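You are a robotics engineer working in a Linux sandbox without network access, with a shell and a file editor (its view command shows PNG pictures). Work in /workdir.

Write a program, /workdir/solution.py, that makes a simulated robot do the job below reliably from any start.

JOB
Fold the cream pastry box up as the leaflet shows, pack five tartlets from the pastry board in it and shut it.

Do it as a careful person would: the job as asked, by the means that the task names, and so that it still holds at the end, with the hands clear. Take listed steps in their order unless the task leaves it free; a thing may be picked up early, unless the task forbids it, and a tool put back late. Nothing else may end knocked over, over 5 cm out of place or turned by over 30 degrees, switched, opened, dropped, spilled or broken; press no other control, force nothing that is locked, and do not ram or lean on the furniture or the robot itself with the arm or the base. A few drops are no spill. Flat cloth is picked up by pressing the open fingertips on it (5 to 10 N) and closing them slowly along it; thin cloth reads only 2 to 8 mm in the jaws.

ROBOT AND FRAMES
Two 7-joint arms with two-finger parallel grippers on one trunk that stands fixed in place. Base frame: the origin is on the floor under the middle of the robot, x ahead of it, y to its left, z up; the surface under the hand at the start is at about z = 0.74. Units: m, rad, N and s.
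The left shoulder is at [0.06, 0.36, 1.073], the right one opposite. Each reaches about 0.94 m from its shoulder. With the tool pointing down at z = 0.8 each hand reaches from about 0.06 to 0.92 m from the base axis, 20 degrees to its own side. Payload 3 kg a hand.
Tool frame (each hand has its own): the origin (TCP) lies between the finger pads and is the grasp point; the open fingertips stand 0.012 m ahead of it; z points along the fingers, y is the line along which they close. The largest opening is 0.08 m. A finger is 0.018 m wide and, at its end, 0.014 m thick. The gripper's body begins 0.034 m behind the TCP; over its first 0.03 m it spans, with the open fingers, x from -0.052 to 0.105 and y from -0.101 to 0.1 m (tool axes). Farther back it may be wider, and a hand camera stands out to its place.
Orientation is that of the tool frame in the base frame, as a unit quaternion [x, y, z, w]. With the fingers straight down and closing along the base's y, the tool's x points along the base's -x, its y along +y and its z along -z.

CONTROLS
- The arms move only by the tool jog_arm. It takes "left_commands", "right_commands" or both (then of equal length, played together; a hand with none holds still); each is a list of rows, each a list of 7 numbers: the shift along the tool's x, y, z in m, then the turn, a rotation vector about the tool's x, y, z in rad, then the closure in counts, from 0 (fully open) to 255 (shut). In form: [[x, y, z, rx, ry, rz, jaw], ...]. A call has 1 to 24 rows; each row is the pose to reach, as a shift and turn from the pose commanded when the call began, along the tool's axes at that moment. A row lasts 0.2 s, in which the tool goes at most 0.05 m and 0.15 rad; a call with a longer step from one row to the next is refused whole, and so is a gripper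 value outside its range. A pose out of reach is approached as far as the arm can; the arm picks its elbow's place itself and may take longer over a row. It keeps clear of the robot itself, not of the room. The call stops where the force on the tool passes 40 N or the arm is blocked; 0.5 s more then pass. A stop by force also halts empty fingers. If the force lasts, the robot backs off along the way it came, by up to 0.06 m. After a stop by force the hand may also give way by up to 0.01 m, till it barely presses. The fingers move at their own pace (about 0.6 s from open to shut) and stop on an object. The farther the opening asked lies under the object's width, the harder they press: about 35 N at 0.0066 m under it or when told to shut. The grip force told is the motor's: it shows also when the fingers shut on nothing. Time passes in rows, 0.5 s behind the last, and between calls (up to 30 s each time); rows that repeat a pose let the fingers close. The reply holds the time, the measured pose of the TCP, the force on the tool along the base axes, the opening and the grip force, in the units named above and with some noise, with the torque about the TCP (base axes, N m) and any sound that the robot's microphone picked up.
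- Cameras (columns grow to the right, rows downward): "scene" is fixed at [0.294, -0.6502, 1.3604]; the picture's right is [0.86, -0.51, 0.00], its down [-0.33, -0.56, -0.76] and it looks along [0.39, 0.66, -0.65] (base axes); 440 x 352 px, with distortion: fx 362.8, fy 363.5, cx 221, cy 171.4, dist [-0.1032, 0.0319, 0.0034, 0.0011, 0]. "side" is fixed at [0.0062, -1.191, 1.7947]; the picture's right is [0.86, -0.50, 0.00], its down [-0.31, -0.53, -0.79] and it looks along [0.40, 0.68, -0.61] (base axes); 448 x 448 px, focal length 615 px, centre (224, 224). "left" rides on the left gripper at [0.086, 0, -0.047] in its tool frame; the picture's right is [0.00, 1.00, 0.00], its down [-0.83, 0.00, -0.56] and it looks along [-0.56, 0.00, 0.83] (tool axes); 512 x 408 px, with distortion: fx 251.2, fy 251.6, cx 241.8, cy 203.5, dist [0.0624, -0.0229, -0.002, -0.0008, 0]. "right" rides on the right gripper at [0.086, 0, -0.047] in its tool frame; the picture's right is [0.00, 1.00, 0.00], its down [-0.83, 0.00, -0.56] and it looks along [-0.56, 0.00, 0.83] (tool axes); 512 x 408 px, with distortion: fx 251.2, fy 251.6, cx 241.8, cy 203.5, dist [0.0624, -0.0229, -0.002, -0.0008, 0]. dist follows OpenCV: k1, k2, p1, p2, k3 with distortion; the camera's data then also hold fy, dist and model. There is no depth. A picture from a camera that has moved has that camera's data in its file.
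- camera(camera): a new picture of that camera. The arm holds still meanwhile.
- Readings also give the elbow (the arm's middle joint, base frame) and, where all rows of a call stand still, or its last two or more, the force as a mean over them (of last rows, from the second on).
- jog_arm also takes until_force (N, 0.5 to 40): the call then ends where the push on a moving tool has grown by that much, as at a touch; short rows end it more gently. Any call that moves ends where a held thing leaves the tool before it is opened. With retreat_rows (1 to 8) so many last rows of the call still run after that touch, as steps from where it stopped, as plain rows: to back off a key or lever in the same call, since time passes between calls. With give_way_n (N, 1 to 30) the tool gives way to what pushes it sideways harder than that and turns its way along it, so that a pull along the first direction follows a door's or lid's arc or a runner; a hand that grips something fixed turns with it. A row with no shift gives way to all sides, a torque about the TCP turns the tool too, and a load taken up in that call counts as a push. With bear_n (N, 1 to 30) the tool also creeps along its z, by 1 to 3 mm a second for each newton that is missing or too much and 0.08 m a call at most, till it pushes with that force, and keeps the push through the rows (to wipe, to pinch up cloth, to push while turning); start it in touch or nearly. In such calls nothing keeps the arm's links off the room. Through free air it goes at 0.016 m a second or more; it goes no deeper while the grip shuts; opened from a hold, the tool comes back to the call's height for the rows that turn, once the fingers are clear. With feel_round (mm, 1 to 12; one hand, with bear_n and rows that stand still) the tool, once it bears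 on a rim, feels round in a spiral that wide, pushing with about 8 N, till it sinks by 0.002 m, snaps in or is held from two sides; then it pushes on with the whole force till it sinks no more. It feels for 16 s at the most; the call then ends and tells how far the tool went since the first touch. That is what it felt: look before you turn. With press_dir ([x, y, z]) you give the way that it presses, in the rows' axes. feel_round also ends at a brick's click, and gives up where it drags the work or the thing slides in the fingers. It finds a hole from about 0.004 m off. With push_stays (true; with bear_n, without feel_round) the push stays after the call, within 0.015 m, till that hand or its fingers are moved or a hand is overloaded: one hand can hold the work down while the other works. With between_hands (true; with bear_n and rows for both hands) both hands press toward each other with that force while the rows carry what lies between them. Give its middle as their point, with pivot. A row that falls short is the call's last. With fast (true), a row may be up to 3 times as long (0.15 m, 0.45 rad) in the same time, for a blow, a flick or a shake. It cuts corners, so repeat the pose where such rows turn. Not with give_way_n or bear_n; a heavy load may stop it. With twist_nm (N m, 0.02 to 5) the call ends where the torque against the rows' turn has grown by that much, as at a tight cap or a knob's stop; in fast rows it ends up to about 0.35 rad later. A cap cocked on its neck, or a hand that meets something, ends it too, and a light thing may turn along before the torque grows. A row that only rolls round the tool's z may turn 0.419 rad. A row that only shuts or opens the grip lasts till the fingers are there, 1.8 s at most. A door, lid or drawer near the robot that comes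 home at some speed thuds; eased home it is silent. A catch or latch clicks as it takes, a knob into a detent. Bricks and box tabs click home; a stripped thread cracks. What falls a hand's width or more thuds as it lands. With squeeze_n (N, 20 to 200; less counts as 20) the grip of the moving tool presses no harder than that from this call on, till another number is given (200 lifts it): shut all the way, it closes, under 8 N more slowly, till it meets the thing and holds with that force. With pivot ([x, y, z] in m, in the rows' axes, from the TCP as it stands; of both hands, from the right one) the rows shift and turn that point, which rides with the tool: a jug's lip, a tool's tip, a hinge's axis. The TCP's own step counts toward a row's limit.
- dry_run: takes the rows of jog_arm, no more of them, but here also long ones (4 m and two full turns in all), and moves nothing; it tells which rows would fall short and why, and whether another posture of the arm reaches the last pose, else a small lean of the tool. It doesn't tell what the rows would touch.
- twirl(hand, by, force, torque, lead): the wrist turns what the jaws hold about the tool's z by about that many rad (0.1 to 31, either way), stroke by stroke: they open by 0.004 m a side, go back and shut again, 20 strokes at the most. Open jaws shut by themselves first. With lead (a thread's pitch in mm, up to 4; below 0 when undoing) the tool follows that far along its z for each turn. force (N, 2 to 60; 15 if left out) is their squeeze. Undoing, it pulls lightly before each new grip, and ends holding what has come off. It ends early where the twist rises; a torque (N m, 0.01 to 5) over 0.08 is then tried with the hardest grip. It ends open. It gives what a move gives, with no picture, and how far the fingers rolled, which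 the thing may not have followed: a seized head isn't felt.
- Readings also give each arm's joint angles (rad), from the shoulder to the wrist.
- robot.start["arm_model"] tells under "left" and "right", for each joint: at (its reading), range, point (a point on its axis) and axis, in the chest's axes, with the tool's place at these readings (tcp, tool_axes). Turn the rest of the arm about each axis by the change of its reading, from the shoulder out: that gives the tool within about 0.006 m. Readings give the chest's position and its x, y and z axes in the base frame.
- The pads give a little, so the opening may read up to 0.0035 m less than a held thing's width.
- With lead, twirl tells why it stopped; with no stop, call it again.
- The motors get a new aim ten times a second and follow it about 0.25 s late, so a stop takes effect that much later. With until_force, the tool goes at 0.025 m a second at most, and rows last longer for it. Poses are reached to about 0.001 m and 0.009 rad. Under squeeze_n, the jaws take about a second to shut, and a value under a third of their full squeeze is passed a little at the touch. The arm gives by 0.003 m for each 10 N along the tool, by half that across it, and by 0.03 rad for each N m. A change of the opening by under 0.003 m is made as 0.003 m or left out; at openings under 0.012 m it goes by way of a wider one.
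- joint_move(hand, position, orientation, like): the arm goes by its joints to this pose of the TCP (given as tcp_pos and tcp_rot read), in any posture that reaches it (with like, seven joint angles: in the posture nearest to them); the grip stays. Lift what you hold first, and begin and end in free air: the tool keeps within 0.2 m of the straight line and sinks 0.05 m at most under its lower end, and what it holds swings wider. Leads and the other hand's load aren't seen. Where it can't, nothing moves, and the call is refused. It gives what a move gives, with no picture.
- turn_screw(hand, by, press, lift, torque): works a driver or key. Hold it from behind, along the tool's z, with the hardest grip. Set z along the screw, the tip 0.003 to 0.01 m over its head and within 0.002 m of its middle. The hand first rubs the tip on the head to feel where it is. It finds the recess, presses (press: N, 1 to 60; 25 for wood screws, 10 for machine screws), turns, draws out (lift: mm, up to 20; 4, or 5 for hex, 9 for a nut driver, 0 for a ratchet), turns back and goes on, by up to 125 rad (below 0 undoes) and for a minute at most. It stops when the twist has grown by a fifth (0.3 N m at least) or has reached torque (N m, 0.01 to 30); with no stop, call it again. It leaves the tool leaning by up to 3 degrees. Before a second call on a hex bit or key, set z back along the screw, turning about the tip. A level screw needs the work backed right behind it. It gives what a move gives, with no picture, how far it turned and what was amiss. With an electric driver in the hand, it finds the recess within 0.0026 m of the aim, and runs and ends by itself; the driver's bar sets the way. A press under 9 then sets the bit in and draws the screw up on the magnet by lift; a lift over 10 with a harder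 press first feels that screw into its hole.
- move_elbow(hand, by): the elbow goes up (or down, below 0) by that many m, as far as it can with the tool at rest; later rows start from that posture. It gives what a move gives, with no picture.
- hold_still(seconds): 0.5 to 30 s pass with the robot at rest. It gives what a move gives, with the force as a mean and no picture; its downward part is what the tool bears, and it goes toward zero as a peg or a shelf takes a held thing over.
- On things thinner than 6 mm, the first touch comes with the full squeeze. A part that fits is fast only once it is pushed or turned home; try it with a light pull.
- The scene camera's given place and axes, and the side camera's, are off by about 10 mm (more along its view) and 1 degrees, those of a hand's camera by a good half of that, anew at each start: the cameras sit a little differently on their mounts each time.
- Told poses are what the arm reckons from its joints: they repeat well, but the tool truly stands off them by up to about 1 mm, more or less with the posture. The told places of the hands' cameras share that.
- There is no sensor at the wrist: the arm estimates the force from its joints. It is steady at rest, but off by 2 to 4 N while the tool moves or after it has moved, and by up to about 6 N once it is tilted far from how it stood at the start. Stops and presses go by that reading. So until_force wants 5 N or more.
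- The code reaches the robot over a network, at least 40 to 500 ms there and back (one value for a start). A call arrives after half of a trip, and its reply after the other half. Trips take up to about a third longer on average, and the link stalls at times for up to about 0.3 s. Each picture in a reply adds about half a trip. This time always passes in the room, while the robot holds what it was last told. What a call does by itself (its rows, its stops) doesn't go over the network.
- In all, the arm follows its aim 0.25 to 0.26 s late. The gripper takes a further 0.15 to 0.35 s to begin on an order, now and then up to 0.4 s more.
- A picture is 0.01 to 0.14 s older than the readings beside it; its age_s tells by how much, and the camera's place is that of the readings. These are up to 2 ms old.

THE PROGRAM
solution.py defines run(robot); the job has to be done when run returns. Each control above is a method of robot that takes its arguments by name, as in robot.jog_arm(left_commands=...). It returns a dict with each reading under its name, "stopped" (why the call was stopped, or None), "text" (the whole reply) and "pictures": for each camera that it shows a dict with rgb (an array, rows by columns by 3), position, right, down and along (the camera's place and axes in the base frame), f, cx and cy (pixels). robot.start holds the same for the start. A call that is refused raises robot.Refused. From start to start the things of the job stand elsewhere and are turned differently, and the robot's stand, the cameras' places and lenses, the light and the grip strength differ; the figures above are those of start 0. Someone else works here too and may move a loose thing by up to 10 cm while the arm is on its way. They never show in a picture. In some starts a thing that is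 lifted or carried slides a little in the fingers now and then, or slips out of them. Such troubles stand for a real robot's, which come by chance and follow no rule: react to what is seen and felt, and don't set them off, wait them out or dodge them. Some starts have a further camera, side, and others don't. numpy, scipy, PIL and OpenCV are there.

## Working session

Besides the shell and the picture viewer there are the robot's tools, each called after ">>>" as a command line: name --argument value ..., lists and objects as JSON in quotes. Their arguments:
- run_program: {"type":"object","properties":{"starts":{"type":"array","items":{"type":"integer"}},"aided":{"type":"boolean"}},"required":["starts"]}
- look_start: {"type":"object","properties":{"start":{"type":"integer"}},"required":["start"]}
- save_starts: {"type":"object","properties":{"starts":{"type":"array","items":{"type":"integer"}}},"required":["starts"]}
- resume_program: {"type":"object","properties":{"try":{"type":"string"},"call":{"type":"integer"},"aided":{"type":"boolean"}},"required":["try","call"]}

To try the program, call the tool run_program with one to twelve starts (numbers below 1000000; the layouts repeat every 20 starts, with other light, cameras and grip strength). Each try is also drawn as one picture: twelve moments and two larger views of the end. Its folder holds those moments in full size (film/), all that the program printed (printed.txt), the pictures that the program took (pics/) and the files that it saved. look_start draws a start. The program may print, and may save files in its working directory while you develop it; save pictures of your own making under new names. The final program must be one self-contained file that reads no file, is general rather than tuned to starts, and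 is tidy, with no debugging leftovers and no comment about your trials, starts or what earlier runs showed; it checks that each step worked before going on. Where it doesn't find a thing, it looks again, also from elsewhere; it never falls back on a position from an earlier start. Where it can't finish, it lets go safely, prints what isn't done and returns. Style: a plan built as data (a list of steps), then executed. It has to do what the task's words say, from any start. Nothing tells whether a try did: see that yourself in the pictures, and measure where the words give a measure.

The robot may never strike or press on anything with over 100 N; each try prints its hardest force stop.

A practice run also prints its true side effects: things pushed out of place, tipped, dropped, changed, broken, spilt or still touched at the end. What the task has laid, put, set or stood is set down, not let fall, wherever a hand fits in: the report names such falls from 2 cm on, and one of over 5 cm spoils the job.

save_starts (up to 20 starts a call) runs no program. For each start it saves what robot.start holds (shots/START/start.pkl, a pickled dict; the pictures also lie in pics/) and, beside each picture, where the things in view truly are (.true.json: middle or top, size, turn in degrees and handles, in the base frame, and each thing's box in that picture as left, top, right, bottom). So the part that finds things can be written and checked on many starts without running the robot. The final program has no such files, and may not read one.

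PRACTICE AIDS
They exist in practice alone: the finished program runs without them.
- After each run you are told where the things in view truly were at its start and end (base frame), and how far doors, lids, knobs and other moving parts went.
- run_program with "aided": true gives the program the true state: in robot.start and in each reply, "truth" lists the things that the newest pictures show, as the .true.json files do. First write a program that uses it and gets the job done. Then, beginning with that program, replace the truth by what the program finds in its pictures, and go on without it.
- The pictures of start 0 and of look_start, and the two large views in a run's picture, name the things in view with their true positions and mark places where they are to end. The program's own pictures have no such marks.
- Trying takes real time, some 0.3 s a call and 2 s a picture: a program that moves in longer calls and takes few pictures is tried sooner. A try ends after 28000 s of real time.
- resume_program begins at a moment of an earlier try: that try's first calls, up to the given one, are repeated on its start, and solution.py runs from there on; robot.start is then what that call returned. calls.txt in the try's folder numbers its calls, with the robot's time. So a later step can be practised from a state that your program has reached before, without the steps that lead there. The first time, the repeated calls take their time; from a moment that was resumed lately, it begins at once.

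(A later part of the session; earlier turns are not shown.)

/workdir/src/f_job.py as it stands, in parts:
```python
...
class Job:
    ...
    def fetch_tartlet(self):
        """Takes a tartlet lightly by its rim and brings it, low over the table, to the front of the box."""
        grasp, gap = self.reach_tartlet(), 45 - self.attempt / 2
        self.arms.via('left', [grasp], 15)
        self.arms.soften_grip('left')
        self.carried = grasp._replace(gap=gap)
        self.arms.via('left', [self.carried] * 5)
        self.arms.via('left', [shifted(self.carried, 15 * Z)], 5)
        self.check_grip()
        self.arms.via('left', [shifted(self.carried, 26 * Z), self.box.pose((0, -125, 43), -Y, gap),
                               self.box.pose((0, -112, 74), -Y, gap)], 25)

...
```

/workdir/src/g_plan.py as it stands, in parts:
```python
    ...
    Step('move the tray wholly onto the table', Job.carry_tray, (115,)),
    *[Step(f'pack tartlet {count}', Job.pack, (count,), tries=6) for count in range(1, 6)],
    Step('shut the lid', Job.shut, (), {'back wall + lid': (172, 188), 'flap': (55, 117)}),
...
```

```bash
cd /workdir && paste <(grep '^PLAN' runs/066_start60/log.txt | sed 's/PLAN //') <(grep '^PLAN' runs/066_start73/log.txt | sed 's/PLAN [a-z0-9]* /   ### /') | cut -c1-220
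```

```text
air 66.1/0.1 45.1/0.1 45.1/0.0 51.1/0.1 45.1/0.0 45.1/0.0 48.3/0.1 45.1/0.0 45.1/0.0	   ### 65.9/0.1 46.1/0.0 46.1/0.0 51.1/0.0 46.1/0.1 46.1/0.0 49.0/0.0 45.0/0.1 45.0/0.1
air 66.1/0.0 44.8/0.0 44.8/0.0 50.8/0.0 44.8/0.1 44.8/0.1 47.6/0.1 44.8/0.0 44.8/0.1	   ### 66.2/0.0 46.1/0.1 46.1/0.1 51.1/0.0 46.1/0.1 46.1/0.0 49.0/0.1 45.0/0.1 45.0/0.1
air 65.8/0.0 45.1/0.0 45.1/0.0 51.1/0.2 45.1/0.0 45.1/0.1 47.9/0.1 45.1/0.0 45.1/0.2	   ### 66.2/0.1 46.1/0.1 46.1/0.2 51.1/0.1 46.1/0.1 46.1/0.1 49.0/0.0 45.0/0.0 45.0/0.1
prog 43.7/2.7!3 43.7/3.3 | 43.7/2.6 43.7/3.4	   ### 44.6/2.7!5 44.3/2.5 | 44.3/2.4 44.3/2.1
prog 43.7/3.5!3 43.4/3.4 | 43.4/3.4 43.4/3.1	   ### 44.6/2.8!4 44.6/2.5 | 44.6/2.7 44.6/2.8
prog 43.4/3.6!3 43.0/3.5 | 43.0/3.8 43.0/3.5	   ### 44.3/2.6!3 44.3/2.7 | 44.3/2.3 44.3/2.9
prog 43.4/3.9!2 43.0/3.5 | 43.0/3.4 43.0/3.3	   ### 44.6/2.0!5 44.6/2.4 | 44.6/2.2 44.6/1.8
prog 43.4/3.9!2 43.0/3.5 | 43.0/3.6 43.0/3.7	   ### 44.3/2.3!3 44.3/2.8 | 44.3/2.8 44.3/2.7
prog 39.5/11.0!4 45.1/1.0 | 45.1/1.2 45.1/1.9	   ### 44.6/2.5!3 44.3/2.3 | 44.3/2.3 44.3/2.0
ramp 43.4/3.9!6 | 46.5/7.5 45.5/1.0	   ### 44.6/1.8!6 | 44.6/2.2 44.6/2.3
ramp 40.9/13.2!6 | 45.1/1.6 45.1/1.5	   ### 45.0/0.0!6 | 45.4/1.0 45.4/1.0
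ramp 39.5/9.7!6 | 45.1/1.2 45.8/1.3	   ### 44.3/1.7!6 | 44.3/0.8 44.3/1.5
ramp 43.4/3.7!6 | 46.2/0.1 45.1/0.1	   ### 44.3/1.5!6 | 44.3/1.0 44.3/0.9
ramp 43.0/3.5!6 | 44.4/7.0 45.5/1.6	   ### 43.9/1.3!6 | 43.9/1.7 43.9/1.4
ramp 43.0/4.1!6 | 45.8/5.7 45.8/0.0	   ### 44.3/0.8!6 | 44.3/1.6 44.3/1.2
glide 44.8/2.6 | 44.8/1.9 44.8/2.5	   ### 44.3/2.5!1 | 44.3/2.2 44.3/2.8
glide 44.4/2.7!1 | 44.4/2.8 44.4/2.5	   ### 44.3/2.8!1 | 44.3/2.5 44.3/1.7
glide 39.9/11.3!1 | 45.1/1.1 45.5/1.5	   ### 43.9/2.4!1 | 43.9/1.9 43.9/2.2
glide 39.5/11.0!1 | 45.5/1.2 45.1/0.5	   ### 44.3/2.4!1 | 44.3/2.1 44.3/1.6
glide 39.5/9.8!1 | 44.8/5.9 46.9/7.8	   ### 44.3/2.4!1 | 44.3/2.4 44.3/2.5
glide 39.5/10.2!1 | 45.1/1.2 44.8/1.2	   ### 43.9/2.5!1 | 43.9/2.4 43.9/2.2
51 51.1/0.1 43.4/3.8!1 | 45.1/4.1 45.5/1.3	   ### 50.8/0.1 38.2/12.8!1 | 45.0/1.3 45.0/1.6
51 51.4/0.1 43.7/2.6!1 | 43.7/2.3 43.7/2.6	   ### 51.1/0.1 38.2/12.9!1 | 45.4/0.8 45.4/0.9
51 51.1/0.1 43.7/2.7!1 | 43.7/2.1 43.7/1.8	   ### 51.1/0.1 45.0/1.1!1 | 45.0/1.4 45.0/1.2
51 50.8/0.0 39.5/9.9!1 | 45.5/1.9 44.8/0.0	   ### 51.1/0.1 43.9/1.7!1 | 43.9/1.8 43.9/1.6
51 50.8/0.5 43.4/3.5!1 | 43.0/3.3 43.0/3.1	   ### 50.8/0.2 43.9/1.6!1 | 43.9/2.2 43.9/0.9
51 51.1/0.1 43.7/3.3!1 | 43.4/3.0 43.4/3.1	   ### 51.1/0.1 43.6/2.5!1 | 43.2/2.1 43.2/2.3
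48 42.3/9.9!4 39.9/11.5!1 | 45.1/3.3 45.8/1.2	   ### 46.4/1.5 45.7/0.7 | 45.4/2.2 45.4/2.3
48 48.3/0.5 43.7/3.5!1 | 43.7/3.9 43.7/3.5	   ### 47.9/1.1!4 43.6/2.7!1 | 43.6/3.4 43.6/2.4
48 47.9/0.6!4 40.3/12.4!1 | 45.1/10.8 45.1/2.0	   ### 47.9/0.2!4 43.6/2.7 | 43.6/2.5 43.6/2.6
48 48.3/0.6 40.3/12.6!1 | 45.1/1.6 44.8/0.9	   ### 46.1/1.3 44.6/0.5 | 45.4/0.9 45.4/1.3
48 47.9/0.5!4 40.3/11.3!1 | 45.5/2.3 45.5/2.4	   ### 48.2/0.1 44.3/1.5!1 | 44.3/1.3 44.3/1.5
48 47.9/0.7 42.3/17.4!1 | 45.1/1.1 45.1/1.2	   ### 47.9/0.1 44.3/1.9!1 | 44.3/1.3 44.3/1.4
```

```bash
cd /workdir && sed -i 's/45 - self.attempt \/ 2/45 - self.attempt \/ 3/' src/f_job.py && sed -i 's/(count,), tries=6)/(count,), tries=8)/' src/g_plan.py && awk '/^== 26/,0' runs/065_start81/log.txt | cut -c1-150 | tail -22; for s in 60 73 74 77 78; do grep -E 'press_lid:[2-6]' runs/065_start$s/log.txt | tail -4 | sed -E 's/stops so far.*//; s/.*press_lid//' | tr '\n' ' '; echo; done; grep 'tartlets in' runs/065_start78/log.txt | tail -1
```

```text
#407 770s tuck_flap:7 l F[-1 -4  2] | lid=55 flap=107
#408 771s tuck_flap:11 l e[-0.7 -1.4 -0.3] F[-1 -4  0] r e[-0.5  0.8  2.9] F[ 3  4 10] g80.1/1.1 |(584 -74 180) lid=57 flap=110
#409 772s tuck_flap:11 l e[-0.9 -1.5 -0.6] F[-3 -5 -1] r e[-0.   1.   3.1] F[4 4 9] g80.1/0.8 | lid=60 flap=112
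#410 773s tuck_flap:11 l e[-0.5 -1.1 -1.2] F[-4 -4 -1] r e[-0.4  0.8  3.1] F[1 4 8] g79.8/0.7 | lid=62 flap=116
#411 774s tuck_flap:11 l e[-0.4 -1.2 -1. ] F[-4 -3 -1] g79.8/0.6 r e[-0.3  0.6  4. ] F[ 3  6 11] |
#412 775s tuck_flap:11 l e[-0.  -1.2 -1.7] F[-3 -3 -2] g79.8/0.9 r e[-0.5  0.7  5.6] F[ 1  6 12] |(584 -73 181) lid=64 flap=118
#413 776s tuck_flap:11 l e[ 0.8 -0.2 -1.3] r e[-1.1 -0.2  5.8] F[ 0  5 12] |(585 -72 181) lid=66 flap=127
#414 776s tuck_flap:11 l r e[-0.6  0.1  3.2] F[-1  3  6] |(584 -73 180) lid=73 flap=135
#415 779s tuck_flap:13 l | flap=96
#416 780s press_lid:2 r F[0 2 5] | BW=88 lid=80 flap=94
#417 781s press_lid:2 r | lid=83
#418 781s press_lid:2 r | lid=87 flap=92
#419 782s press_lid:2 r | lid=90 flap=90
#420 783s press_lid:2 r g79.8/0.8 |
#421 790s press_lid:3 still | lid=91
#422 793s press_lid:4 r | lid=90
#423 798s press_lid:6 still |
#424 800s carry_out:14 l r |
  look d=(-0.2 0.6 0.2) s=0.88/383 NBE=82/89 WT=86/92 IW=94/87 BW=88/87 lid=89/90 flap=72/89 NW=82/91
-- 26 ok attempts=1 BW=87 lid=90 flap=89
#427 806s stand_clear:4 l r |
END 805.6 {'NS': 90, 'FS': 90, 'NFE': 90, 'FFE': 90, 'NBE': 89, 'FBE': 89, 'FW': 90, 'WT': 92, 'IW': 87, 'BW': 87, 'lid': 90, 'flap': 89, 'NW': 91}
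:2 r | lid=92 flap=88  :3 still |  :4 r |  :6 still |  
:2 r | flap=87 :3 still | :4 r | :6 still | 
:2 r e[2.3 0.  1.1] g79.8/0.6 | BW=87 lid=92 :3 still | flap=88 :4 r e[ 2.6 -0.   0.2] | :6 still | 
:2 r | BW=87 lid=93  :3 still |  :4 r |  :6 still |  
:2 r e[-2.3  0.6  0.8] |  :3 still |  :4 r |  :6 still |  
  tartlets in [[42, 40], [-42, 41], [-43, -32], [42, -33], [1, 5]] out 0 of 5 err [-1  0  0] [ 1 -1  0] [1 2 0] [0 2 0] [ 0 -1  0]
```

View /workdir/runs/065_start81/film.png

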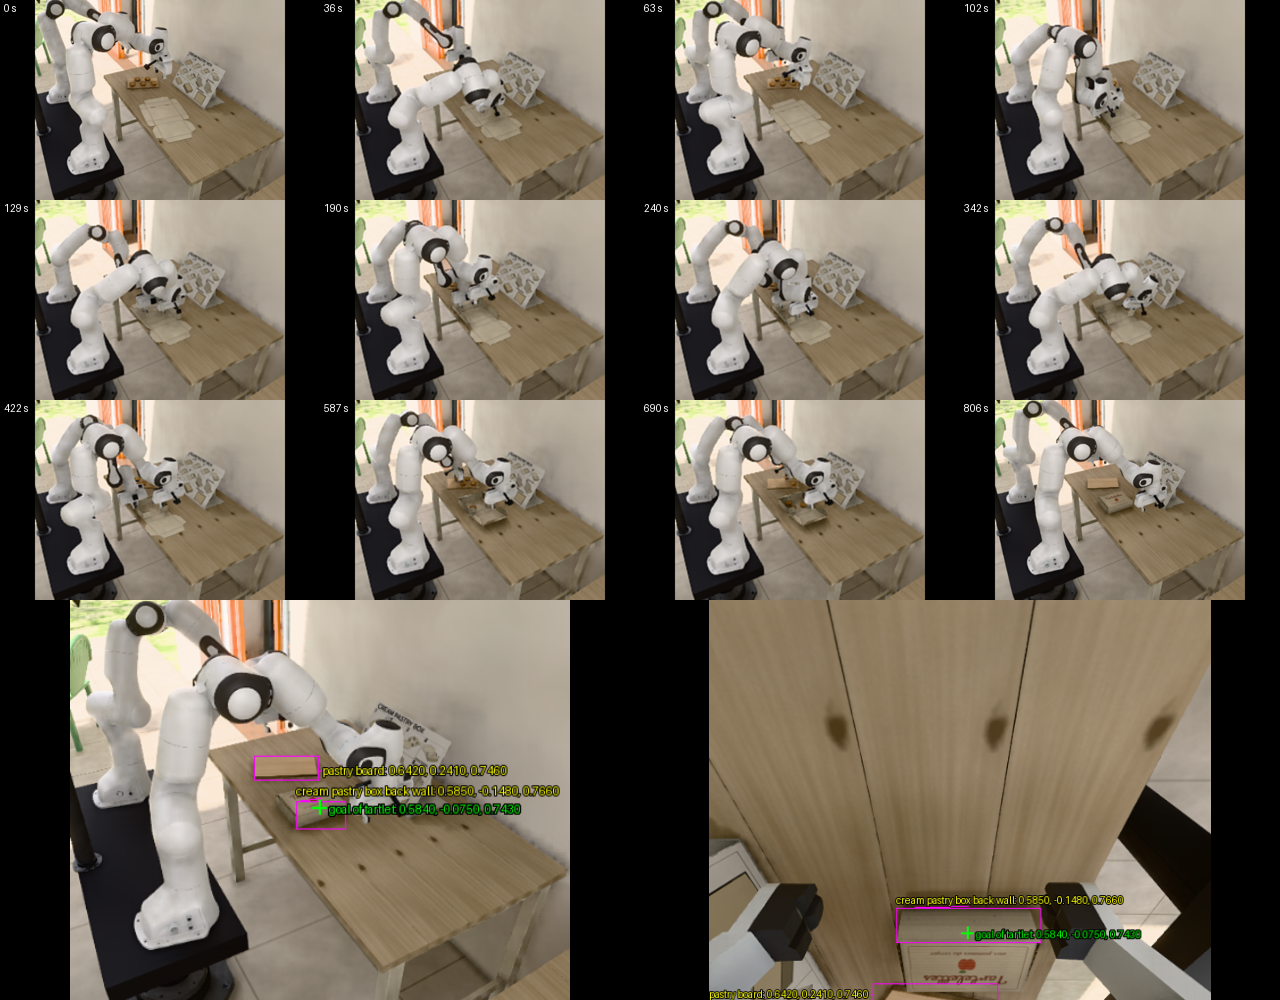

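```bash
cd /workdir && wc -l src/*.py && cat mk2.py && cat src/a_base.py src/b_box.py
```

```text
   66 src/a_base.py
  136 src/b_box.py
  344 src/c_see.py
   78 src/d_table.py
  118 src/e_arms.py
  789 src/f_job.py
   41 src/g_plan.py
 1572 total
"""mk2.py final | mk2.py dev CHEAT LAST [try step]: assemble solution.py"""
import sys,glob,json,os
src=''.join(open(f).read() for f in sorted(glob.glob('src/*.py')))
if sys.argv[1]=='dev':
    st=None
    if len(sys.argv)>4:
        st=[j for j in map(json.loads,open(f'runs/{sys.argv[4]}/state.txt')) if j['index']==int(sys.argv[5])][0]; print('resume at call',st['n'])
    src+=f'\nCHEAT,LAST,STATE={sys.argv[2]},{sys.argv[3]},{st!r}\n'+open('dev.py').read()
    if os.environ.get('X'): src+=open(os.environ['X']).read()
open('solution.py','w').write(src)
"""Folds a pastry box from its flat blank, packs five tartlets in it and shuts it.

Lengths are in mm and angles in degrees. PLAN, at the end, lists the steps; after each one the
hand cameras measure where the box stands and at what angles its creases rest.
"""
from collections import namedtuple
from contextlib import suppress

import cv2
import numpy as np
from scipy.spatial.transform import Rotation

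X, Y, Z = np.eye(3)
HANDS = ('left', 'right')
TIP = 12.0  # the fingertips stand this far ahead of the TCP
PAD = 8.5  # half a finger's width

Pose = namedtuple('Pose', 'at axes gap')


class Failed(Exception):
    """A step went wrong; it may be tried again."""


class OutOfReach(Failed):
    """An arm fell short of a pose."""


def sin(angle):
    return np.sin(np.radians(angle))


def cos(angle):
    return np.cos(np.radians(angle))


def wrap(angle):
    return (angle + 180) % 360 - 180


def norm(vector):
    return float(np.linalg.norm(vector))


def heading(angle):
    return np.array([cos(angle), sin(angle), 0])


def bearing(vector):
    return np.degrees(np.arctan2(vector[1], vector[0]))


def turn(axis, angle):
    """Rotation matrix about a unit axis."""
    cross = np.array([[0, -axis[2], axis[1]], [axis[2], 0, -axis[0]], [-axis[1], axis[0], 0]])
    return np.eye(3) + sin(angle) * cross + (1 - cos(angle)) * cross @ cross


def leaning(side, lean):
    """Axes of a tool that points down, its camera toward side and its body leaned that way."""
    x, z = side * cos(lean) - Z * sin(lean), -Z * cos(lean) - side * sin(lean)
    return np.column_stack([x, np.cross(z, x), z])


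def shifted(pose, shift):
    return pose._replace(at=pose.at + shift)
# ---------------------------------------------------------------------------
# The box: its die-cut outline and where its panels are at given fold angles
# ---------------------------------------------------------------------------
# Box frame: origin on the table under the middle of the base, +y toward the lid.
# 'near' and 'far' panels lie at +x and -x. Outlines start with their crease.

CARD = 3.0
SPRING = 0.58  # share of a right-angled fold that stays when it is let go


def symmetric(half):
    """Outline that is mirrored about x = 0."""
    return [(-half[0][0], half[0][1])] + half + [(-x, y) for x, y in half[:0:-1]]


def both_sides(name, parent, axis, outline):
    return {f'{side} {name}': (parent.format(side), (axis[0], axis[1] * s, 0), [(s * x, y) for x, y in outline])
            for side, s in (('near', 1), ('far', -1))}


PANELS = {  # name: (parent, crease axis, outline)
    'base': (None, None, symmetric([(96.5, -74), (96.5, 74)])),
    **both_sides('side', 'base', (0, -1), [(96.5, -71), (96.5, 71), (144.5, 71), (144.5, -71)]),
    **both_sides('front ear', '{} side', (-1, 0),
                 [(100.3, -71), (142.6, -71), (142.6, -112), (132, -130.7), (100.3, -130.7)]),
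    **both_sides('back ear', '{} side', (1, 0), [(100, 71), (142.6, 71), (142.6, 107), (132, 126.5), (100, 126.5)]),
    'front wall': ('base', (-1, 0, 0), symmetric([(96.5, -74), (96.5, -122)])),
    'wall top': ('front wall', (-1, 0, 0), symmetric([(94.5, -122), (94.5, -129)])),
    'inner wall': ('wall top', (-1, 0, 0), symmetric([(94.5, -129), (90.5, -175)])),
    **both_sides('tab', 'inner wall', (-1, 0), [(36, -175), (71, -175), (71, -178), (36, -178)]),
    'back wall': ('base', (1, 0, 0), symmetric([(96.5, 74), (96.5, 122)])),
    'lid': ('back wall', (1, 0, 0), symmetric([(92, 122), (92, 260)])),
    'flap': ('lid', (1, 0, 0), symmetric([(87, 260), (75.7, 300)])),
    **both_sides('wing', 'lid', (0, -1), [(92, 127), (92, 253), (132, 239), (132, 172), (117.5, 145.7), (105.4, 133.3)]),
}
NAMES = list(PANELS)
CREASES = [name for name in NAMES[1:] if 'tab' not in name]
TRAY = {'near side': 89.5, 'far side': 89.5, 'near front ear': 90, 'far front ear': 90, 'front wall': 89.5,
        'wall top': 86, 'inner wall': 93.5}  # creases that the double wall locks


class Box:
    """Place on the table and fold angles of the box."""

    def __init__(self, x, y, yaw, table, folds=None):
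        self.x, self.y, self.yaw, self.table = x, y, yaw, table
        self.folds = dict(folds or dict.fromkeys(NAMES[1:], 0.0))

    def copy(self):
        return Box(self.x, self.y, self.yaw, self.table, self.folds)

    def add(self, key, amount):
        if key in self.folds:
            self.folds[key] += amount
        else:
            setattr(self, key, getattr(self, key) + amount)

    @property
    def origin(self):
        return np.array([self.x, self.y, self.table])

    @property
    def axes(self):
        return turn(Z, self.yaw)

    @property
    def curl(self):
        """How far the inner wall is rolled over the front wall."""
        return self.folds['wall top'] + self.folds['inner wall']

    @property
    def is_tray(self):
        return self.folds['front wall'] > 78 and self.curl > 150

    def world(self, point):
        return self.origin + self.axes @ point

    def local(self, point):
        return (point - self.origin) @ self.axes

    def distance(self, other):
        """Roughly how far the rim stands from that of the other box."""
        return norm(self.origin - other.origin) + 2.5 * abs(wrap(self.yaw - other.yaw))

    def panels(self):
        """Turn and shift that carry each panel from the flat blank to its place."""
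        placed = {'base': (self.axes, self.origin + Z * CARD / 2)}
        for name, (parent, axis, outline) in list(PANELS.items())[1:]:
            (rot, shift), fold, hinge = placed[parent], turn(axis, self.folds[name]), np.array([*outline[0], 0])
            placed[name] = rot @ fold, shift + rot @ (hinge - fold @ hinge)
        return np.array([r for r, _ in placed.values()]), np.array([t for _, t in placed.values()])

    def pose(self, point, side, gap=80, lean=0, across=X, tilt=0, pad=0):
        """A hand with its camera toward side, its jaws along across and the lowest point of its tips at point.

        The point lies midway between the fingers, or with pad = 1 or -1 on the pad toward or against across.
        tilt rolls the hand so that the finger toward across rises.
        """
        roll = turn(np.cross(across, Z), tilt)
        axes = roll @ leaning(side, lean)
        tcp = np.array(point, float) - roll @ across * pad * gap / 2 - axes[:, 2] * TIP + Z * PAD * abs(sin(lean))
        return Pose(self.world(tcp), self.axes @ axes, gap)

    def corner(self, point, side, gap=80, lean=0):
        """A hand leaned toward side, with the corner of its tips that leads away from side at point."""
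        return self.pose(point + side * PAD * cos(lean) - Z * 2 * PAD * sin(lean), side, gap, lean)

    def turned(self, pose, point, axis, angle):
        rot, point = turn(self.axes @ axis, angle), self.world(point)
        return Pose(point + rot @ (pose.at - point), rot @ pose.axes, pose.gap)


def on_panel(reach, angle):
    """Distance from the crease and height of a point on the outer face of a panel that is raised by angle."""
    return reach * cos(angle) + CARD / 2 * sin(angle), CARD / 2 * (1 - cos(angle)) + reach * sin(angle)


def on_inner_wall(top, inner, reach):
    """y and z of a point on the inner wall's outer face, with the front wall upright."""
    point = np.array([-74, 49.5]) + 7 * np.array([sin(top), cos(top)])
    angle = top + inner
    return point + reach * np.array([sin(angle), cos(angle)]) + CARD / 2 * np.array([-cos(angle), sin(angle)])


def on_lid(back, lid, reach, off=CARD / 2):
    """A point on the lid's outer face, with the back wall's and the lid's creases at these angles."""
    angle = back + lid
    return (74 * Y + CARD / 2 * Z + 48 * (Y * cos(back) + Z * sin(back))
            + reach * (Y * cos(angle) + Z * sin(angle)) + off * (Y * sin(angle) - Z * cos(angle)))


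def on_flap(lid, flap, reach):
    """A point on the flap's outer face, with the back wall upright."""
    angle = lid + flap
    return on_lid(90, lid, 138, 0) + reach * (Z * cos(angle) - Y * sin(angle)) + CARD / 2 * (
        Y * cos(angle) + Z * sin(angle))
```

```bash
cd /workdir && cat src/c_see.py
```

```text
# ---------------------------------------------------------------------------
# Seeing the box: its cut edges are matched to the edges in hand-camera pictures
# ---------------------------------------------------------------------------

SLOTS = [[(s * 36, -69.7), (s * 71, -69.7), (s * 71, -65.2), (s * 36, -65.2)] for s in (1, -1)]
# Colours: weights of log red, green and blue, and a floor that keeps shadows from counting.
PALE = (-1, 0, 2), 12  # card is paler than wood and than its own cut edges
WARM = (1, 0, -1), 40  # wood is warmer than the floor
GOLDEN = (0.3, 0.7, -1), 8  # pastry is more golden than wood or card
LIGHT = (1, 0, 0), 12  # the board is lighter than the table
EDGE = 0.06  # step of paleness per pixel that counts as a full edge
BINS = 12  # directions of edges told apart


def outward(outline):
    """Corners of an outline, its sides as vectors, and their outward normals."""
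    corners = np.array(outline, float)
    sides = np.roll(corners, -1, 0) - corners
    normals = sides[:, ::-1] * (1, -1) / np.linalg.norm(sides, axis=1)[:, None]
    return corners, sides, normals * np.sign(((corners - corners.mean(0)) * normals).sum(1))[:, None]


def edge_marks():
    """Points along the card's free edges: panel, x, y, outward normal, and the fold that hides it while flat."""
    marks = []
    for panel, (name, (parent, _, outline)) in enumerate(PANELS.items()):
        creases = [(NAMES.index(child), np.array(o[:2])) for child, (p, _, o) in PANELS.items() if p == name]
        creases += [(panel, np.array(outline[:2]))] if parent else []
        for shape, sign in [(outline, 1)] + [(slot, -1) for slot in SLOTS if not parent]:
            for corner, side, normal in zip(*outward(shape)):
                count = int(norm(side) / 5)
                for point in corner + side * (np.arange(count)[:, None] + 0.5) / max(count, 1):
                    on = [fold for fold, (a, b) in creases if norm(point - a) + norm(point - b) < norm(a - b) + 1e-3]
                    marks.append((panel, *point, *(sign * normal), on[0] if on else 0))
    return np.array(marks)


MARKS = edge_marks()
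SHAPES = [outward(outline) for _, _, outline in PANELS.values()]


class Mount:
    """How a hand camera sits off its nominal place: a shift and a turn in its own axes."""

    def __init__(self):
        self.error = np.zeros(6)

    def add(self, key, amount):
        self.error[key] += amount


class View:
    """One picture, freed of distortion. Balls (centre, radius) cover the robot's own parts in it.

    brink is x and z of the table's near edge: the floor beyond it may be paler or darker than the card.
    """

    def __init__(self, picture, mount, balls=(), brink=None):
        self.mount = mount
        self.told_place = 1000 * np.array(picture['position'])
        self.told_axes = np.column_stack([picture['right'], picture['down'], picture['along']])
        self.focal = np.array([picture['f'], picture.get('fy', picture['f'])])
        self.centre = np.array([picture['cx'], picture['cy']])
        lens = np.block([[np.diag(self.focal), self.centre[:, None]], [Z]])
        self.size = np.array(picture['rgb'].shape[1::-1])
        u, v = cv2.initUndistortRectifyMap(lens, np.array(picture.get('dist', [0.0] * 5), float), None, lens,
                                           self.size.tolist(), cv2.CV_32FC1)
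        self.rgb = cv2.remap(np.float32(picture['rgb']), u, v, cv2.INTER_CUBIC, borderMode=cv2.BORDER_REPLICATE)
        self.clear = (np.minimum(u, v) > 3) & (u < self.size[0] - 4) & (v < self.size[1] - 4)
        rays = self.rays(np.dstack(np.meshgrid(*map(np.arange, self.size)))).astype(np.float32)
        for middle, radius in balls:
            offset = np.float32(middle - self.place)
            self.clear &= rays @ offset < np.sqrt(max(offset @ offset - radius ** 2, 0))
        self.floor = np.zeros(self.clear.shape, np.float32)
        if brink:
            self.floor += rays[..., 0] * (self.place[2] - brink[1]) < rays[..., 2] * (self.place[0] - brink[0])
        paleness = cv2.GaussianBlur(self.colour(*PALE), (0, 0), 0.7)
        self.slope = np.dstack([cv2.Scharr(paleness, -1, 1, 0), cv2.Scharr(paleness, -1, 0, 1)]) / 32
        self.slope *= self.clear[..., None]

    @property
    def place(self):
        return self.told_place + self.told_axes @ self.mount.error[:3]

    @property
    def axes(self):
        return self.told_axes @ Rotation.from_rotvec(self.mount.error[3:], degrees=True).as_matrix()

    def colour(self, weights, floor):
        return np.log(np.maximum(self.rgb, 0) + floor) @ np.float32(weights)

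    def pixels(self, points):
        seen = (points - self.place) @ self.axes
        return seen[..., :2] / np.maximum(seen[..., 2:], 1) * self.focal + self.centre

    def rays(self, pixels):
        flat = (pixels - self.centre) / self.focal
        rays = np.concatenate([flat, np.ones_like(flat[..., :1])], -1) @ self.axes.T
        return rays / np.linalg.norm(rays, axis=-1, keepdims=True)

    def ground(self, pixels, height):
        """Where these pixels lie on a level plane."""
        rays = self.rays(np.asarray(pixels, float))
        return self.place + rays * (height - self.place[2]) / np.minimum(rays[..., 2:], -1e-3)

    def read(self, image, pixels):
        pixels = np.float32(pixels).reshape(len(pixels), -1, 2)
        return cv2.remap(image, pixels[..., 0], pixels[..., 1], cv2.INTER_LINEAR)

    def shows(self, pixels):
        u, v = np.clip(np.rint(pixels), 0, self.size - 1).astype(int).T
        return self.clear[v, u]

    def steps(self, pixels, normals, offsets):
        """Strength of the edges that rise along the normals, at these offsets from the pixels."""
        slope = self.read(self.slope, pixels[:, None] + offsets[:, None] * normals[:, None])
        across = (slope * normals[:, None]).sum(-1)
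        across = np.maximum(across, -across * self.read(self.floor, pixels))
        return across * np.clip(5 * across / (np.linalg.norm(slope, axis=-1) + 1e-6) - 3.7, 0, 1)

    def answers(self, spread):
        """For each direction, how well an edge within spread pixels beats chance."""
        maps, length = [], np.linalg.norm(self.slope, axis=-1) + 1e-6
        disc = cv2.getStructuringElement(cv2.MORPH_ELLIPSE, (2 * spread + 1,) * 2)
        for angle in np.arange(BINS) * 360 / BINS:
            across = self.slope @ np.float32([cos(angle), sin(angle)])
            across = np.maximum(across, -across * self.floor)
            near = cv2.dilate(np.clip(across / EDGE, 0, 1) * (across > 0.92 * length), disc)
            near = cv2.GaussianBlur(near, (0, 0), spread / 2)
            maps.append((near - 0.2 - 0.5 * cv2.blur(near, (45, 45))) * self.clear)
        return np.array(maps)


class Edges:
    """The box's edges that a view should show. Each rises from dark to pale along its normal."""

    def __init__(self, view, box, panels=NAMES):
        rots, shifts = box.panels()
        eyes = np.einsum('nji,nj->ni', rots, view.place - shifts)
        folds = np.abs([90, *box.folds.values()])
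        marks = MARKS[(folds[MARKS[:, 5].astype(int)] > 50) & np.isin(MARKS[:, 0], [NAMES.index(p) for p in panels])]
        panel = marks[:, 0].astype(int)
        face = np.outer(np.sign(eyes[panel, 2]), Z)
        middle, out = (np.column_stack([marks[:, i:i + 2], 0 * panel]) for i in (1, 3))
        sight = eyes[panel] - middle
        sight /= np.linalg.norm(sight, axis=1)[:, None]
        strip = ((sight * out).sum(1) > 0.45) & (marks[:, 5] == 0)
        rim = (np.abs(sight[:, 2]) > 0.08) & (((sight * out).sum(1) < 0) | (marks[:, 5] == 0))
        self.view, self.box = view, box
        self.panel = np.r_[panel[rim], panel[strip]]
        self.local = np.r_[(middle + face * CARD / 2)[rim], (middle - face * CARD / 2)[strip]]
        self.weight = np.r_[np.where(marks[rim, 5] == 0, 1, 0.5), np.full(strip.sum(), 0.5)]
        along, pale = np.cross(np.r_[out[rim], out[strip]], Z), np.r_[-out[rim], -face[strip]]
        points = self.points()
        pixels = view.pixels(points)
        along, pale = (view.pixels(points + np.einsum('nij,nj->ni', rots[self.panel], d)) - pixels
                       for d in (along, pale))
        normal = along[:, ::-1] * (1, -1) / (np.linalg.norm(along, axis=1)[:, None] + 1e-9)
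        self.normal = normal * np.sign((normal * pale).sum(1))[:, None]
        self.weight *= np.clip(np.linalg.norm(along, axis=1) * 2, 0, 1)
        self.keep(~self.hidden(points, rots, shifts, eyes))

    def keep(self, which):
        self.panel, self.local, self.weight, self.normal = (
            a[which] for a in (self.panel, self.local, self.weight, self.normal))
        return self

    def hidden(self, points, rots, shifts, eyes):
        hidden = np.zeros(len(points), bool)
        for panel, (corners, _, normals) in enumerate(SHAPES):
            local, eye = (points - shifts[panel]) @ rots[panel], eyes[panel]
            share = (np.sign(eye[2]) * CARD / 2 - local[:, 2]) / (eye[2] - local[:, 2] + 1e-9)
            hit = (local + share[:, None] * (eye - local))[:, :2]
            inside = (hit @ normals.T - (corners * normals).sum(1) < 0.3).all(1)
            hidden |= inside & (share > 1e-3) & (share < 1) & (self.panel != panel)
        return hidden

    def points(self):
        rots, shifts = self.box.panels()
        return np.einsum('nij,nj->ni', rots[self.panel], self.local) + shifts[self.panel]

    def pixels(self):
        return self.view.pixels(self.points())

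    def in_view(self):
        return self.keep(self.view.shows(self.pixels()))

    def support(self):
        """How much of these edges the picture shows within a pixel or so, and how much there is."""
        if not len(self.in_view().panel):
            return 0.0, 0.0
        steps = self.view.steps(self.pixels(), self.normal, np.array([-1, 0, 1])).max(1)
        return float(np.minimum(steps / EDGE, 1) @ self.weight), float(self.weight.sum())

    def lock_on(self, radius):
        """Pairs each edge point with the picture's edge across it."""
        self.target = np.zeros((0, 2))
        if not len(self.in_view().panel):
            return self
        offsets, pixels = np.arange(-radius, radius + 0.1, 0.25), self.pixels()
        steps = self.view.steps(pixels, self.normal, offsets)
        peak = (steps >= np.roll(steps, 1, 1)) & (steps >= np.roll(steps, -1, 1)) & (np.abs(offsets) < radius)
        merit = peak * np.tanh(steps / EDGE) * np.exp(-0.7 * (offsets / radius) ** 2)
        found = merit.max(1) > 0.2
        self.target = (pixels + offsets[merit.argmax(1), None] * self.normal)[found]
        self.weight = self.weight * merit.max(1)
        return self.keep(found)

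    def misses(self):
        return ((self.pixels() - self.target) * self.normal).sum(1)


def search(views, box, reach, swing, step, panels=NAMES):
    """The best place for the box within reach and swing of where it is thought to be."""
    line = np.arange(-reach, reach + 0.1, step)
    shifts = np.array([(x, y, 0) for x in line for y in line])
    totals, yaws = [], box.yaw + np.linspace(-swing, swing, 1 + 2 * int(np.ceil(2.5 * swing / step)))
    answers = [view.answers(int(np.clip(0.7 * step * view.focal[0] / norm(view.place - box.origin), 1, 6)))
               for view in views]
    for yaw in yaws:
        total = np.zeros(len(shifts))
        for view, answer in zip(views, answers):
            edges = Edges(view, Box(box.x, box.y, yaw, box.table, box.folds), panels)
            edges.keep(slice(None, None, 1 + len(edges.panel) * len(shifts) // 400000))
            seen = np.float32((edges.points() - view.place) @ view.axes) + np.float32(shifts @ view.axes)[:, None]
            depth = np.maximum(seen[..., 2], 1)
            u, v = (np.clip(seen[..., i] / depth * np.float32(view.focal[i]) + np.float32(view.centre[i] + 0.5),
                            0, view.size[i] - 1).astype(np.int32) for i in (0, 1))
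            bins = np.rint(np.arctan2(*edges.normal.T[::-1]) * BINS / (2 * np.pi)).astype(int) % BINS
            total += answer[bins, v, u] @ edges.weight
        totals.append(total)
    i, j = np.unravel_index(np.argmax(totals), np.shape(totals))
    return Box(box.x + shifts[j, 0], box.y + shifts[j, 1], yaws[i], box.table, box.folds)


def solve(edges, slack, scale):
    """One round of robust least squares. slack lists what may move: (owner, key, expected error)."""
    weight = np.concatenate([e.weight for e in edges]) / 2
    misses, slopes = np.concatenate([e.misses() for e in edges]), []
    for owner, key, _ in slack:
        owner.add(key, 0.01)
        slopes.append((np.concatenate([e.misses() for e in edges]) - misses) / 0.01)
        owner.add(key, -0.01)
    slopes, change = np.transpose(slopes), np.zeros(len(slack))
    for _ in range(6):
        trusted = slopes.T * weight / (1 + ((misses + slopes @ change) / scale) ** 2) ** 2
        change = -np.linalg.solve(trusted @ slopes + np.diag([error ** -2.0 for _, _, error in slack]),
                                  trusted @ misses)
    for (owner, key, _), amount in zip(slack, change):
        owner.add(key, amount)


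def refine(views, box, slack, panels=NAMES, radii=(4, 3, 2, 2)):
    for radius in radii:
        solve([Edges(view, box, panels).lock_on(radius) for view in views], slack, 0.3 * radius)


def loose(box):
    return [(box, 'x', 20), (box, 'y', 20), (box, 'yaw', 10)]


def support(views, box, panels=NAMES):
    """How much of the box's edges the pictures bear out, and how much of them is in view."""
    return np.sum([Edges(view, box, panels).support() for view in views], 0)


def merit(views, box, panels=NAMES):
    return support(views, box, panels) @ (1, -0.4)


def hand_balls(place, axes, gap, elbow=None):
    """Balls that cover a hand's fingers; with the elbow's place, also its body and forearm."""
    balls = [((0, s * (gap / 2 + y), z), r) for s in (1, -1)
             for y, z, r in ((8, 5, 16), (10, -6, 17), (16, -17, 18), (20, -28, 19), (20, -38, 20))]
    if elbow is None:
        return [(place + axes @ p, r) for p, r in balls]
    balls += [((0, y, -65), 42) for y in (-70, -35, 0, 35, 70)]
    balls += [((-35, 0, -58), 28), ((88, 0, -64), 24), ((55, 0, -80), 16), ((0, 0, -130), 58), ((0, 0, -200), 62)]
    wrist = place - 230 * axes[:, 2]
    return [(place + axes @ p, r) for p, r in balls] + [(p, 85) for p in np.linspace(wrist, elbow, 6)]


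def family(names):
    """These panels and all that hang on them."""
    found = set(names)
    for name, (parent, _, _) in PANELS.items():
        found |= {name} if parent in found else set()
    return [name for name in NAMES if name in found]


def scan(views, box, name, angles, doubt):
    """Sets one crease to the angle that the pictures bear out best; each degree of change costs doubt."""
    before, panels, merits = box.folds[name], family([name]), []
    for angle in angles:
        box.folds[name] = angle
        merits.append(merit(views, box, panels) - doubt * abs(angle - before))
    box.folds[name] = float(angles[np.argmax(merits)])


def fit_folds(views, box, changed):
    locked = TRAY if box.is_tray and 'inner wall' not in changed else {}
    box.folds.update(locked)
    bent = [name for name in CREASES if name in changed or (box.folds[name] > 2 and name not in locked)]
    for name in bent:
        if name in changed:
            scan(views, box, name, np.arange(0, 112, 3), 0.08)
        else:
            scan(views, box, name, box.folds[name] + np.arange(-12, 13, 3), 0.4)
    refine(views, box, loose(box) + [(box, name, 2 if name in changed else 0.7) for name in bent], radii=(3, 2, 2))
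    return box


def locate(views, guess, changed=(), reach=110, swing=25):
    """The box as the views show it, near guess; the creases in changed may have sprung back or stand at any angle."""
    steady = [name for name in NAMES if name not in family(changed)]
    guesses, boxes = [guess], []
    if len(changed) > 1:
        guesses.append(guess.copy())
        guesses[1].folds.update({name: SPRING * guess.folds[name] for name in changed})
    for guess in guesses:
        places = [search(views, box, 15, 5, 3, steady) for box in (guess, search(views, guess, reach, swing, 9, steady))]
        for box in places:
            refine(views, box, loose(box), steady)
        boxes.append(fit_folds(views, max(places, key=lambda box: merit(views, box, steady)), changed))
    return max(boxes, key=lambda box: merit(views, box))


def shown(views, box):
    found, expected = support(views, box)
    return found > 0.45 * expected and found > 40


def adjust_mounts(views, box):
    """Fits the cameras' mounts to several views of the flat blank. Tells whether all of them then agree."""
    edges = [Edges(view, locate([view], box, reach=27, swing=5)).lock_on(3) for view in views]
    slack = loose(box) + [(mount, i, 3 if i < 3 else 0.3) for mount in {view.mount for view in views} for i in range(6)]
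    for sighting in edges:
        sighting.box = box
    for scale in (50, 10):
        solve(edges, slack, scale)
    refine(views, box, slack)
    return all(np.median(np.abs(Edges(view, box).lock_on(4).misses())) < 0.8 and shown([view], box) for view in views)
```

```bash
cd /workdir && cat src/d_table.py src/e_arms.py
```

```text
# ---------------------------------------------------------------------------
# Seeing the table's edge, the pastry board and the tartlets
# ---------------------------------------------------------------------------

BOARD = (160, 250, 12)
TARTLET_RADIUS, TARTLET_HEIGHT = 25, 18


def from_above(view, colour, xs, ys, height):
    """A colour as it would lie on a level plane, by x and y; NaN where the view doesn't show it."""
    pixels = view.pixels(np.dstack([*np.meshgrid(xs, ys, indexing='ij'), np.full((len(xs), len(ys)), height)]))
    values = view.read(view.colour(*colour), pixels)
    return np.where(view.read(np.float32(view.clear), pixels) > 0.99, values, np.nan)


def find_table_edge(view, table):
    """x of the table's near edge, where the grey floor gives way to wood."""
    xs = np.arange(300, 640, 2)
    warmth = from_above(view, WARM, xs, np.arange(-480, 200, 4), table)
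    rise = np.nan_to_num(warmth[10:] - warmth[:-10])
    rises = np.clip(rise / 0.1, -1, 1).mean(1)
    if rises.max() < 0.3:
        raise Failed("the table's edge is not to be seen")
    return float(xs[5:-5][rises > 0.85 * rises.max()].mean())


def pastry_from_above(view, xs, ys, height):
    """From 0 to 1, how much the colour on a level plane is that of pastry: golden, and not in deep shadow."""
    golden, light = (from_above(view, colour, xs, ys, height) for colour in (GOLDEN, LIGHT))
    lit = cv2.dilate(np.nan_to_num(light - np.nanmedian(light), nan=-1), np.ones((7, 7)))
    return np.clip((golden - np.nanmedian(golden) - 0.25) / 0.5, 0, 1) * np.clip((lit + 0.5) / 0.3, 0, 1)


def find_tartlets(view, level):
    """Feet of the tartlets that stand at this level. The far part of a rim counts most: no wall shows there."""
    top, xs, ys = level + TARTLET_HEIGHT, np.arange(380, 920, 1.5), np.arange(-350, 560, 1.5)
    pastry, places = pastry_from_above(view, xs, ys, top), np.dstack(np.meshgrid(xs, ys, indexing='ij'))

    def mean(image, weights, sizes):
        return cv2.filter2D(np.float32(np.nan_to_num(image)), -1, np.float32(weights / sizes.sum()))

    x, y = np.mgrid[-24:25, -24:25] * 1.5
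    radii = np.hypot(x, y) + 1e-6
    disc = radii < TARTLET_RADIUS
    inner, outer = (np.clip(1 - np.abs(radii - TARTLET_RADIUS - d) / 4, 0, 1) / radii for d in (-4, 4))
    height = view.place[2] - top
    away = (places - view.place[:2]) / height
    slant = np.linalg.norm(away, axis=-1)
    even, along_x, along_y = (mean(pastry, (inner - outer) * part, inner) for part in (1, x / radii, y / radii))
    fit = even + (away[..., 0] * along_x + away[..., 1] * along_y) / np.maximum(slant, 0.77)
    fit *= (mean(~np.isnan(pastry), disc, disc) > 0.9) & (mean(pastry, disc, disc) > 0.5)
    fit *= slant < max(1.8, 160 / height)
    found = []
    while fit.max() > 0.33:
        near = np.linalg.norm(places - places[np.unravel_index(fit.argmax(), fit.shape)], axis=-1)
        found.append(np.array([*places[(fit > 0.9 * fit.max()) & (near < 10)].mean(0), level]))
        fit[near < 42] = 0
    return found


def find_board(view, middle, reach):
    """Corners of the pastry board: a rectangle near middle that is lighter than its surroundings."""
    light, line = view.colour(*LIGHT), range(-reach, reach + 1, 5)
    corners = np.array([(-1, -1), (1, -1), (1, 1), (-1, 1)]) * BOARD[:2] / 2
    rim = np.array([(*(corner + side * share), 0, *normal, 0) for corner, side, normal in zip(*outward(corners))
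                    for share in np.linspace(0.05, 0.95, 12)])
    places = middle + [(x, y, 0) for x in line for y in line]
    merits = []
    for yaw in range(0, 180, 3):
        inner, outer = (view.read(light, view.pixels(places[:, None] + (rim[:, :3] + d * rim[:, 3:]) @ turn(Z, -yaw)))
                        for d in (-5, 5))
        merits.append(np.clip((inner - outer) / 0.15, -1, 1).mean(1))
    i, j = np.unravel_index(np.argmax(merits), np.shape(merits))
    if merits[i][j] < 0.4:
        raise Failed('the pastry board is not to be seen')
    return places[j] + corners @ turn(Z, -3 * i)[:2]


# ---------------------------------------------------------------------------
# Moving the arms
# ---------------------------------------------------------------------------

CAMERA = np.array([86, 0, -47]), 34.1  # a hand camera's place in the tool frame, and its slant
OUTWARD = {'left': Y, 'right': -Y}
SHOULDERS = {'left': np.array([60, 360, 0]), 'right': np.array([60, -360, 0])}
ELBOWS_OUT = {'left': [-0.19, 0.52, 0.75, 1.93, -0.46, 0.87, -0.77],
              'right': [-1.25, 0.65, 1.22, 2.11, -0.78, 0.94, -1.16]}


def gaze(eye, azimuth, pitch):
    """The hand whose camera is at eye, stands out toward azimuth and looks inward by pitch from straight down."""
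    axes = leaning(heading(azimuth), pitch - CAMERA[1])
    return Pose(eye - axes @ CAMERA[0], axes, 80)


class Arms:
    """Plays paths of absolute poses, and keeps track of what each hand was last told."""

    def __init__(self, robot):
        self.robot, self.now, self.clicks = robot, robot.start, 0
        self.aim = {hand: self.measured(hand) for hand in HANDS}

    def measured(self, hand):
        return Pose(1000 * np.array(self.now[f'{hand}_tcp_pos']),
                    Rotation.from_quat(self.now[f'{hand}_tcp_rot']).as_matrix(), 1000 * self.now[f'{hand}_finger_gap'])

    def give(self, hand):
        """How far the hand is pushed off its aim."""
        return self.measured(hand).at - self.aim[hand].at

    def sync(self, hand):
        self.aim[hand] = self.measured(hand)._replace(gap=self.aim[hand].gap)

    def wait(self, seconds):
        self.now = self.robot.hold_still(seconds=seconds)

    def row(self, hand, pose):
        at, axes, _ = self.aim[hand]
        return [*((pose.at - at) @ axes / 1000).tolist(),
                *Rotation.from_matrix(axes.T @ pose.axes).as_rotvec().tolist(),
                float(np.clip(255 * (1 - pose.gap / 80), 0, 255))]

    def play(self, **paths):
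        """One row for each pose; a hand with a shorter path waits at its end."""
        for _ in range(40):
            count = min(max(map(len, paths.values())), 24)
            parts = {hand: (path + path[-1:] * count)[:count] for hand, path in paths.items()}
            self.now = self.robot.jog_arm(**{f'{hand}_commands': [self.row(hand, pose) for pose in part]
                                             for hand, part in parts.items()})
            self.aim.update({hand: part[-1] for hand, part in parts.items()})
            self.clicks += self.now['text'].count('click')
            stopped = self.now['stopped']
            if stopped or 'out of reach' in self.now['text']:
                for hand in paths:
                    self.sync(hand)
                if not stopped:
                    raise OutOfReach('a pose is out of reach')
                if 'left the tool' not in stopped:
                    raise Failed(stopped)
                count = np.argmin([sum(norm(part[i].at - self.aim[hand].at) for hand, part in parts.items())
                                   for i in range(count)])
            if count >= max(map(len, paths.values())):
                return
            paths = {hand: path[count:] or path[-1:] for hand, path in paths.items()}
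            if stopped:
                paths = {hand: self.line(hand, path[:1], 12) + path[1:] for hand, path in paths.items()}
        raise Failed('a move keeps being stopped')

    def line(self, hand, way, step=45):
        """Rows that lead through the poses of way, at most step apart."""
        rows, last = [], self.aim[hand]
        for pose in way:
            spin = Rotation.from_matrix(last.axes.T @ pose.axes).as_rotvec()
            count = int(max(1, np.ceil(norm(pose.at - last.at) / step), np.ceil(norm(spin) / 0.14)))
            rows += [Pose(last.at + (pose.at - last.at) * share,
                          last.axes @ Rotation.from_rotvec(spin * share).as_matrix(), pose.gap)
                     for share in np.arange(1, count + 1) / count]
            last = pose
        return rows

    def via(self, hand, way, step=45):
        self.play(**{hand: self.line(hand, way, step)})

    def route(self, hand, goal, safe):
        """Rows that go up to a safe height, across, and down to the goal, turning the way the wrist can."""
        start = self.aim[hand]
        up, over = (shifted(pose, Z * max(safe - pose.at[2], 0)) for pose in (start, goal))
        way = [up] if safe > start.at[2] else []
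        middle = bearing(OUTWARD[hand]) + (20 if hand == 'left' else -20)
        first, last = (wrap(bearing(pose.axes[:, 0]) - middle) for pose in (start, goal))
        if abs(last - first) > 120:
            way.append(Pose((up.at + over.at) / 2, leaning(heading(middle + (first + last) / 2), 0), goal.gap))
        return self.line(hand, way + [over, goal])

    def touch(self, hand, depth):
        """Goes down till the hand meets something, by depth at most. Tells whether it did."""
        path = self.line(hand, [shifted(self.aim[hand], -Z * depth)], 3)
        self.now = self.robot.jog_arm(until_force=8, **{f'{hand}_commands': [self.row(hand, pose) for pose in path]})
        self.sync(hand)
        return bool(self.now['stopped'])

    def soften_grip(self, hand):
        """From now on these jaws close more slowly and with the least squeeze."""
        self.now = self.robot.jog_arm(squeeze_n=20, **{f'{hand}_commands': [self.row(hand, self.aim[hand])]})

    def elbow_out(self, hand, pose):
        self.now = self.robot.joint_move(hand=hand, position=(pose.at / 1000).tolist(), like=ELBOWS_OUT[hand],
                                         orientation=Rotation.from_matrix(pose.axes).as_quat().tolist())
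        self.aim[hand] = pose._replace(gap=self.aim[hand].gap)

    def balls(self, seer):
        """What of the robot may stand in the picture of this hand's camera."""
        return [ball for hand in HANDS for ball in hand_balls(
            *self.measured(hand), None if hand == seer else 1000 * np.array(self.now[f'{hand}_elbow']))]
```

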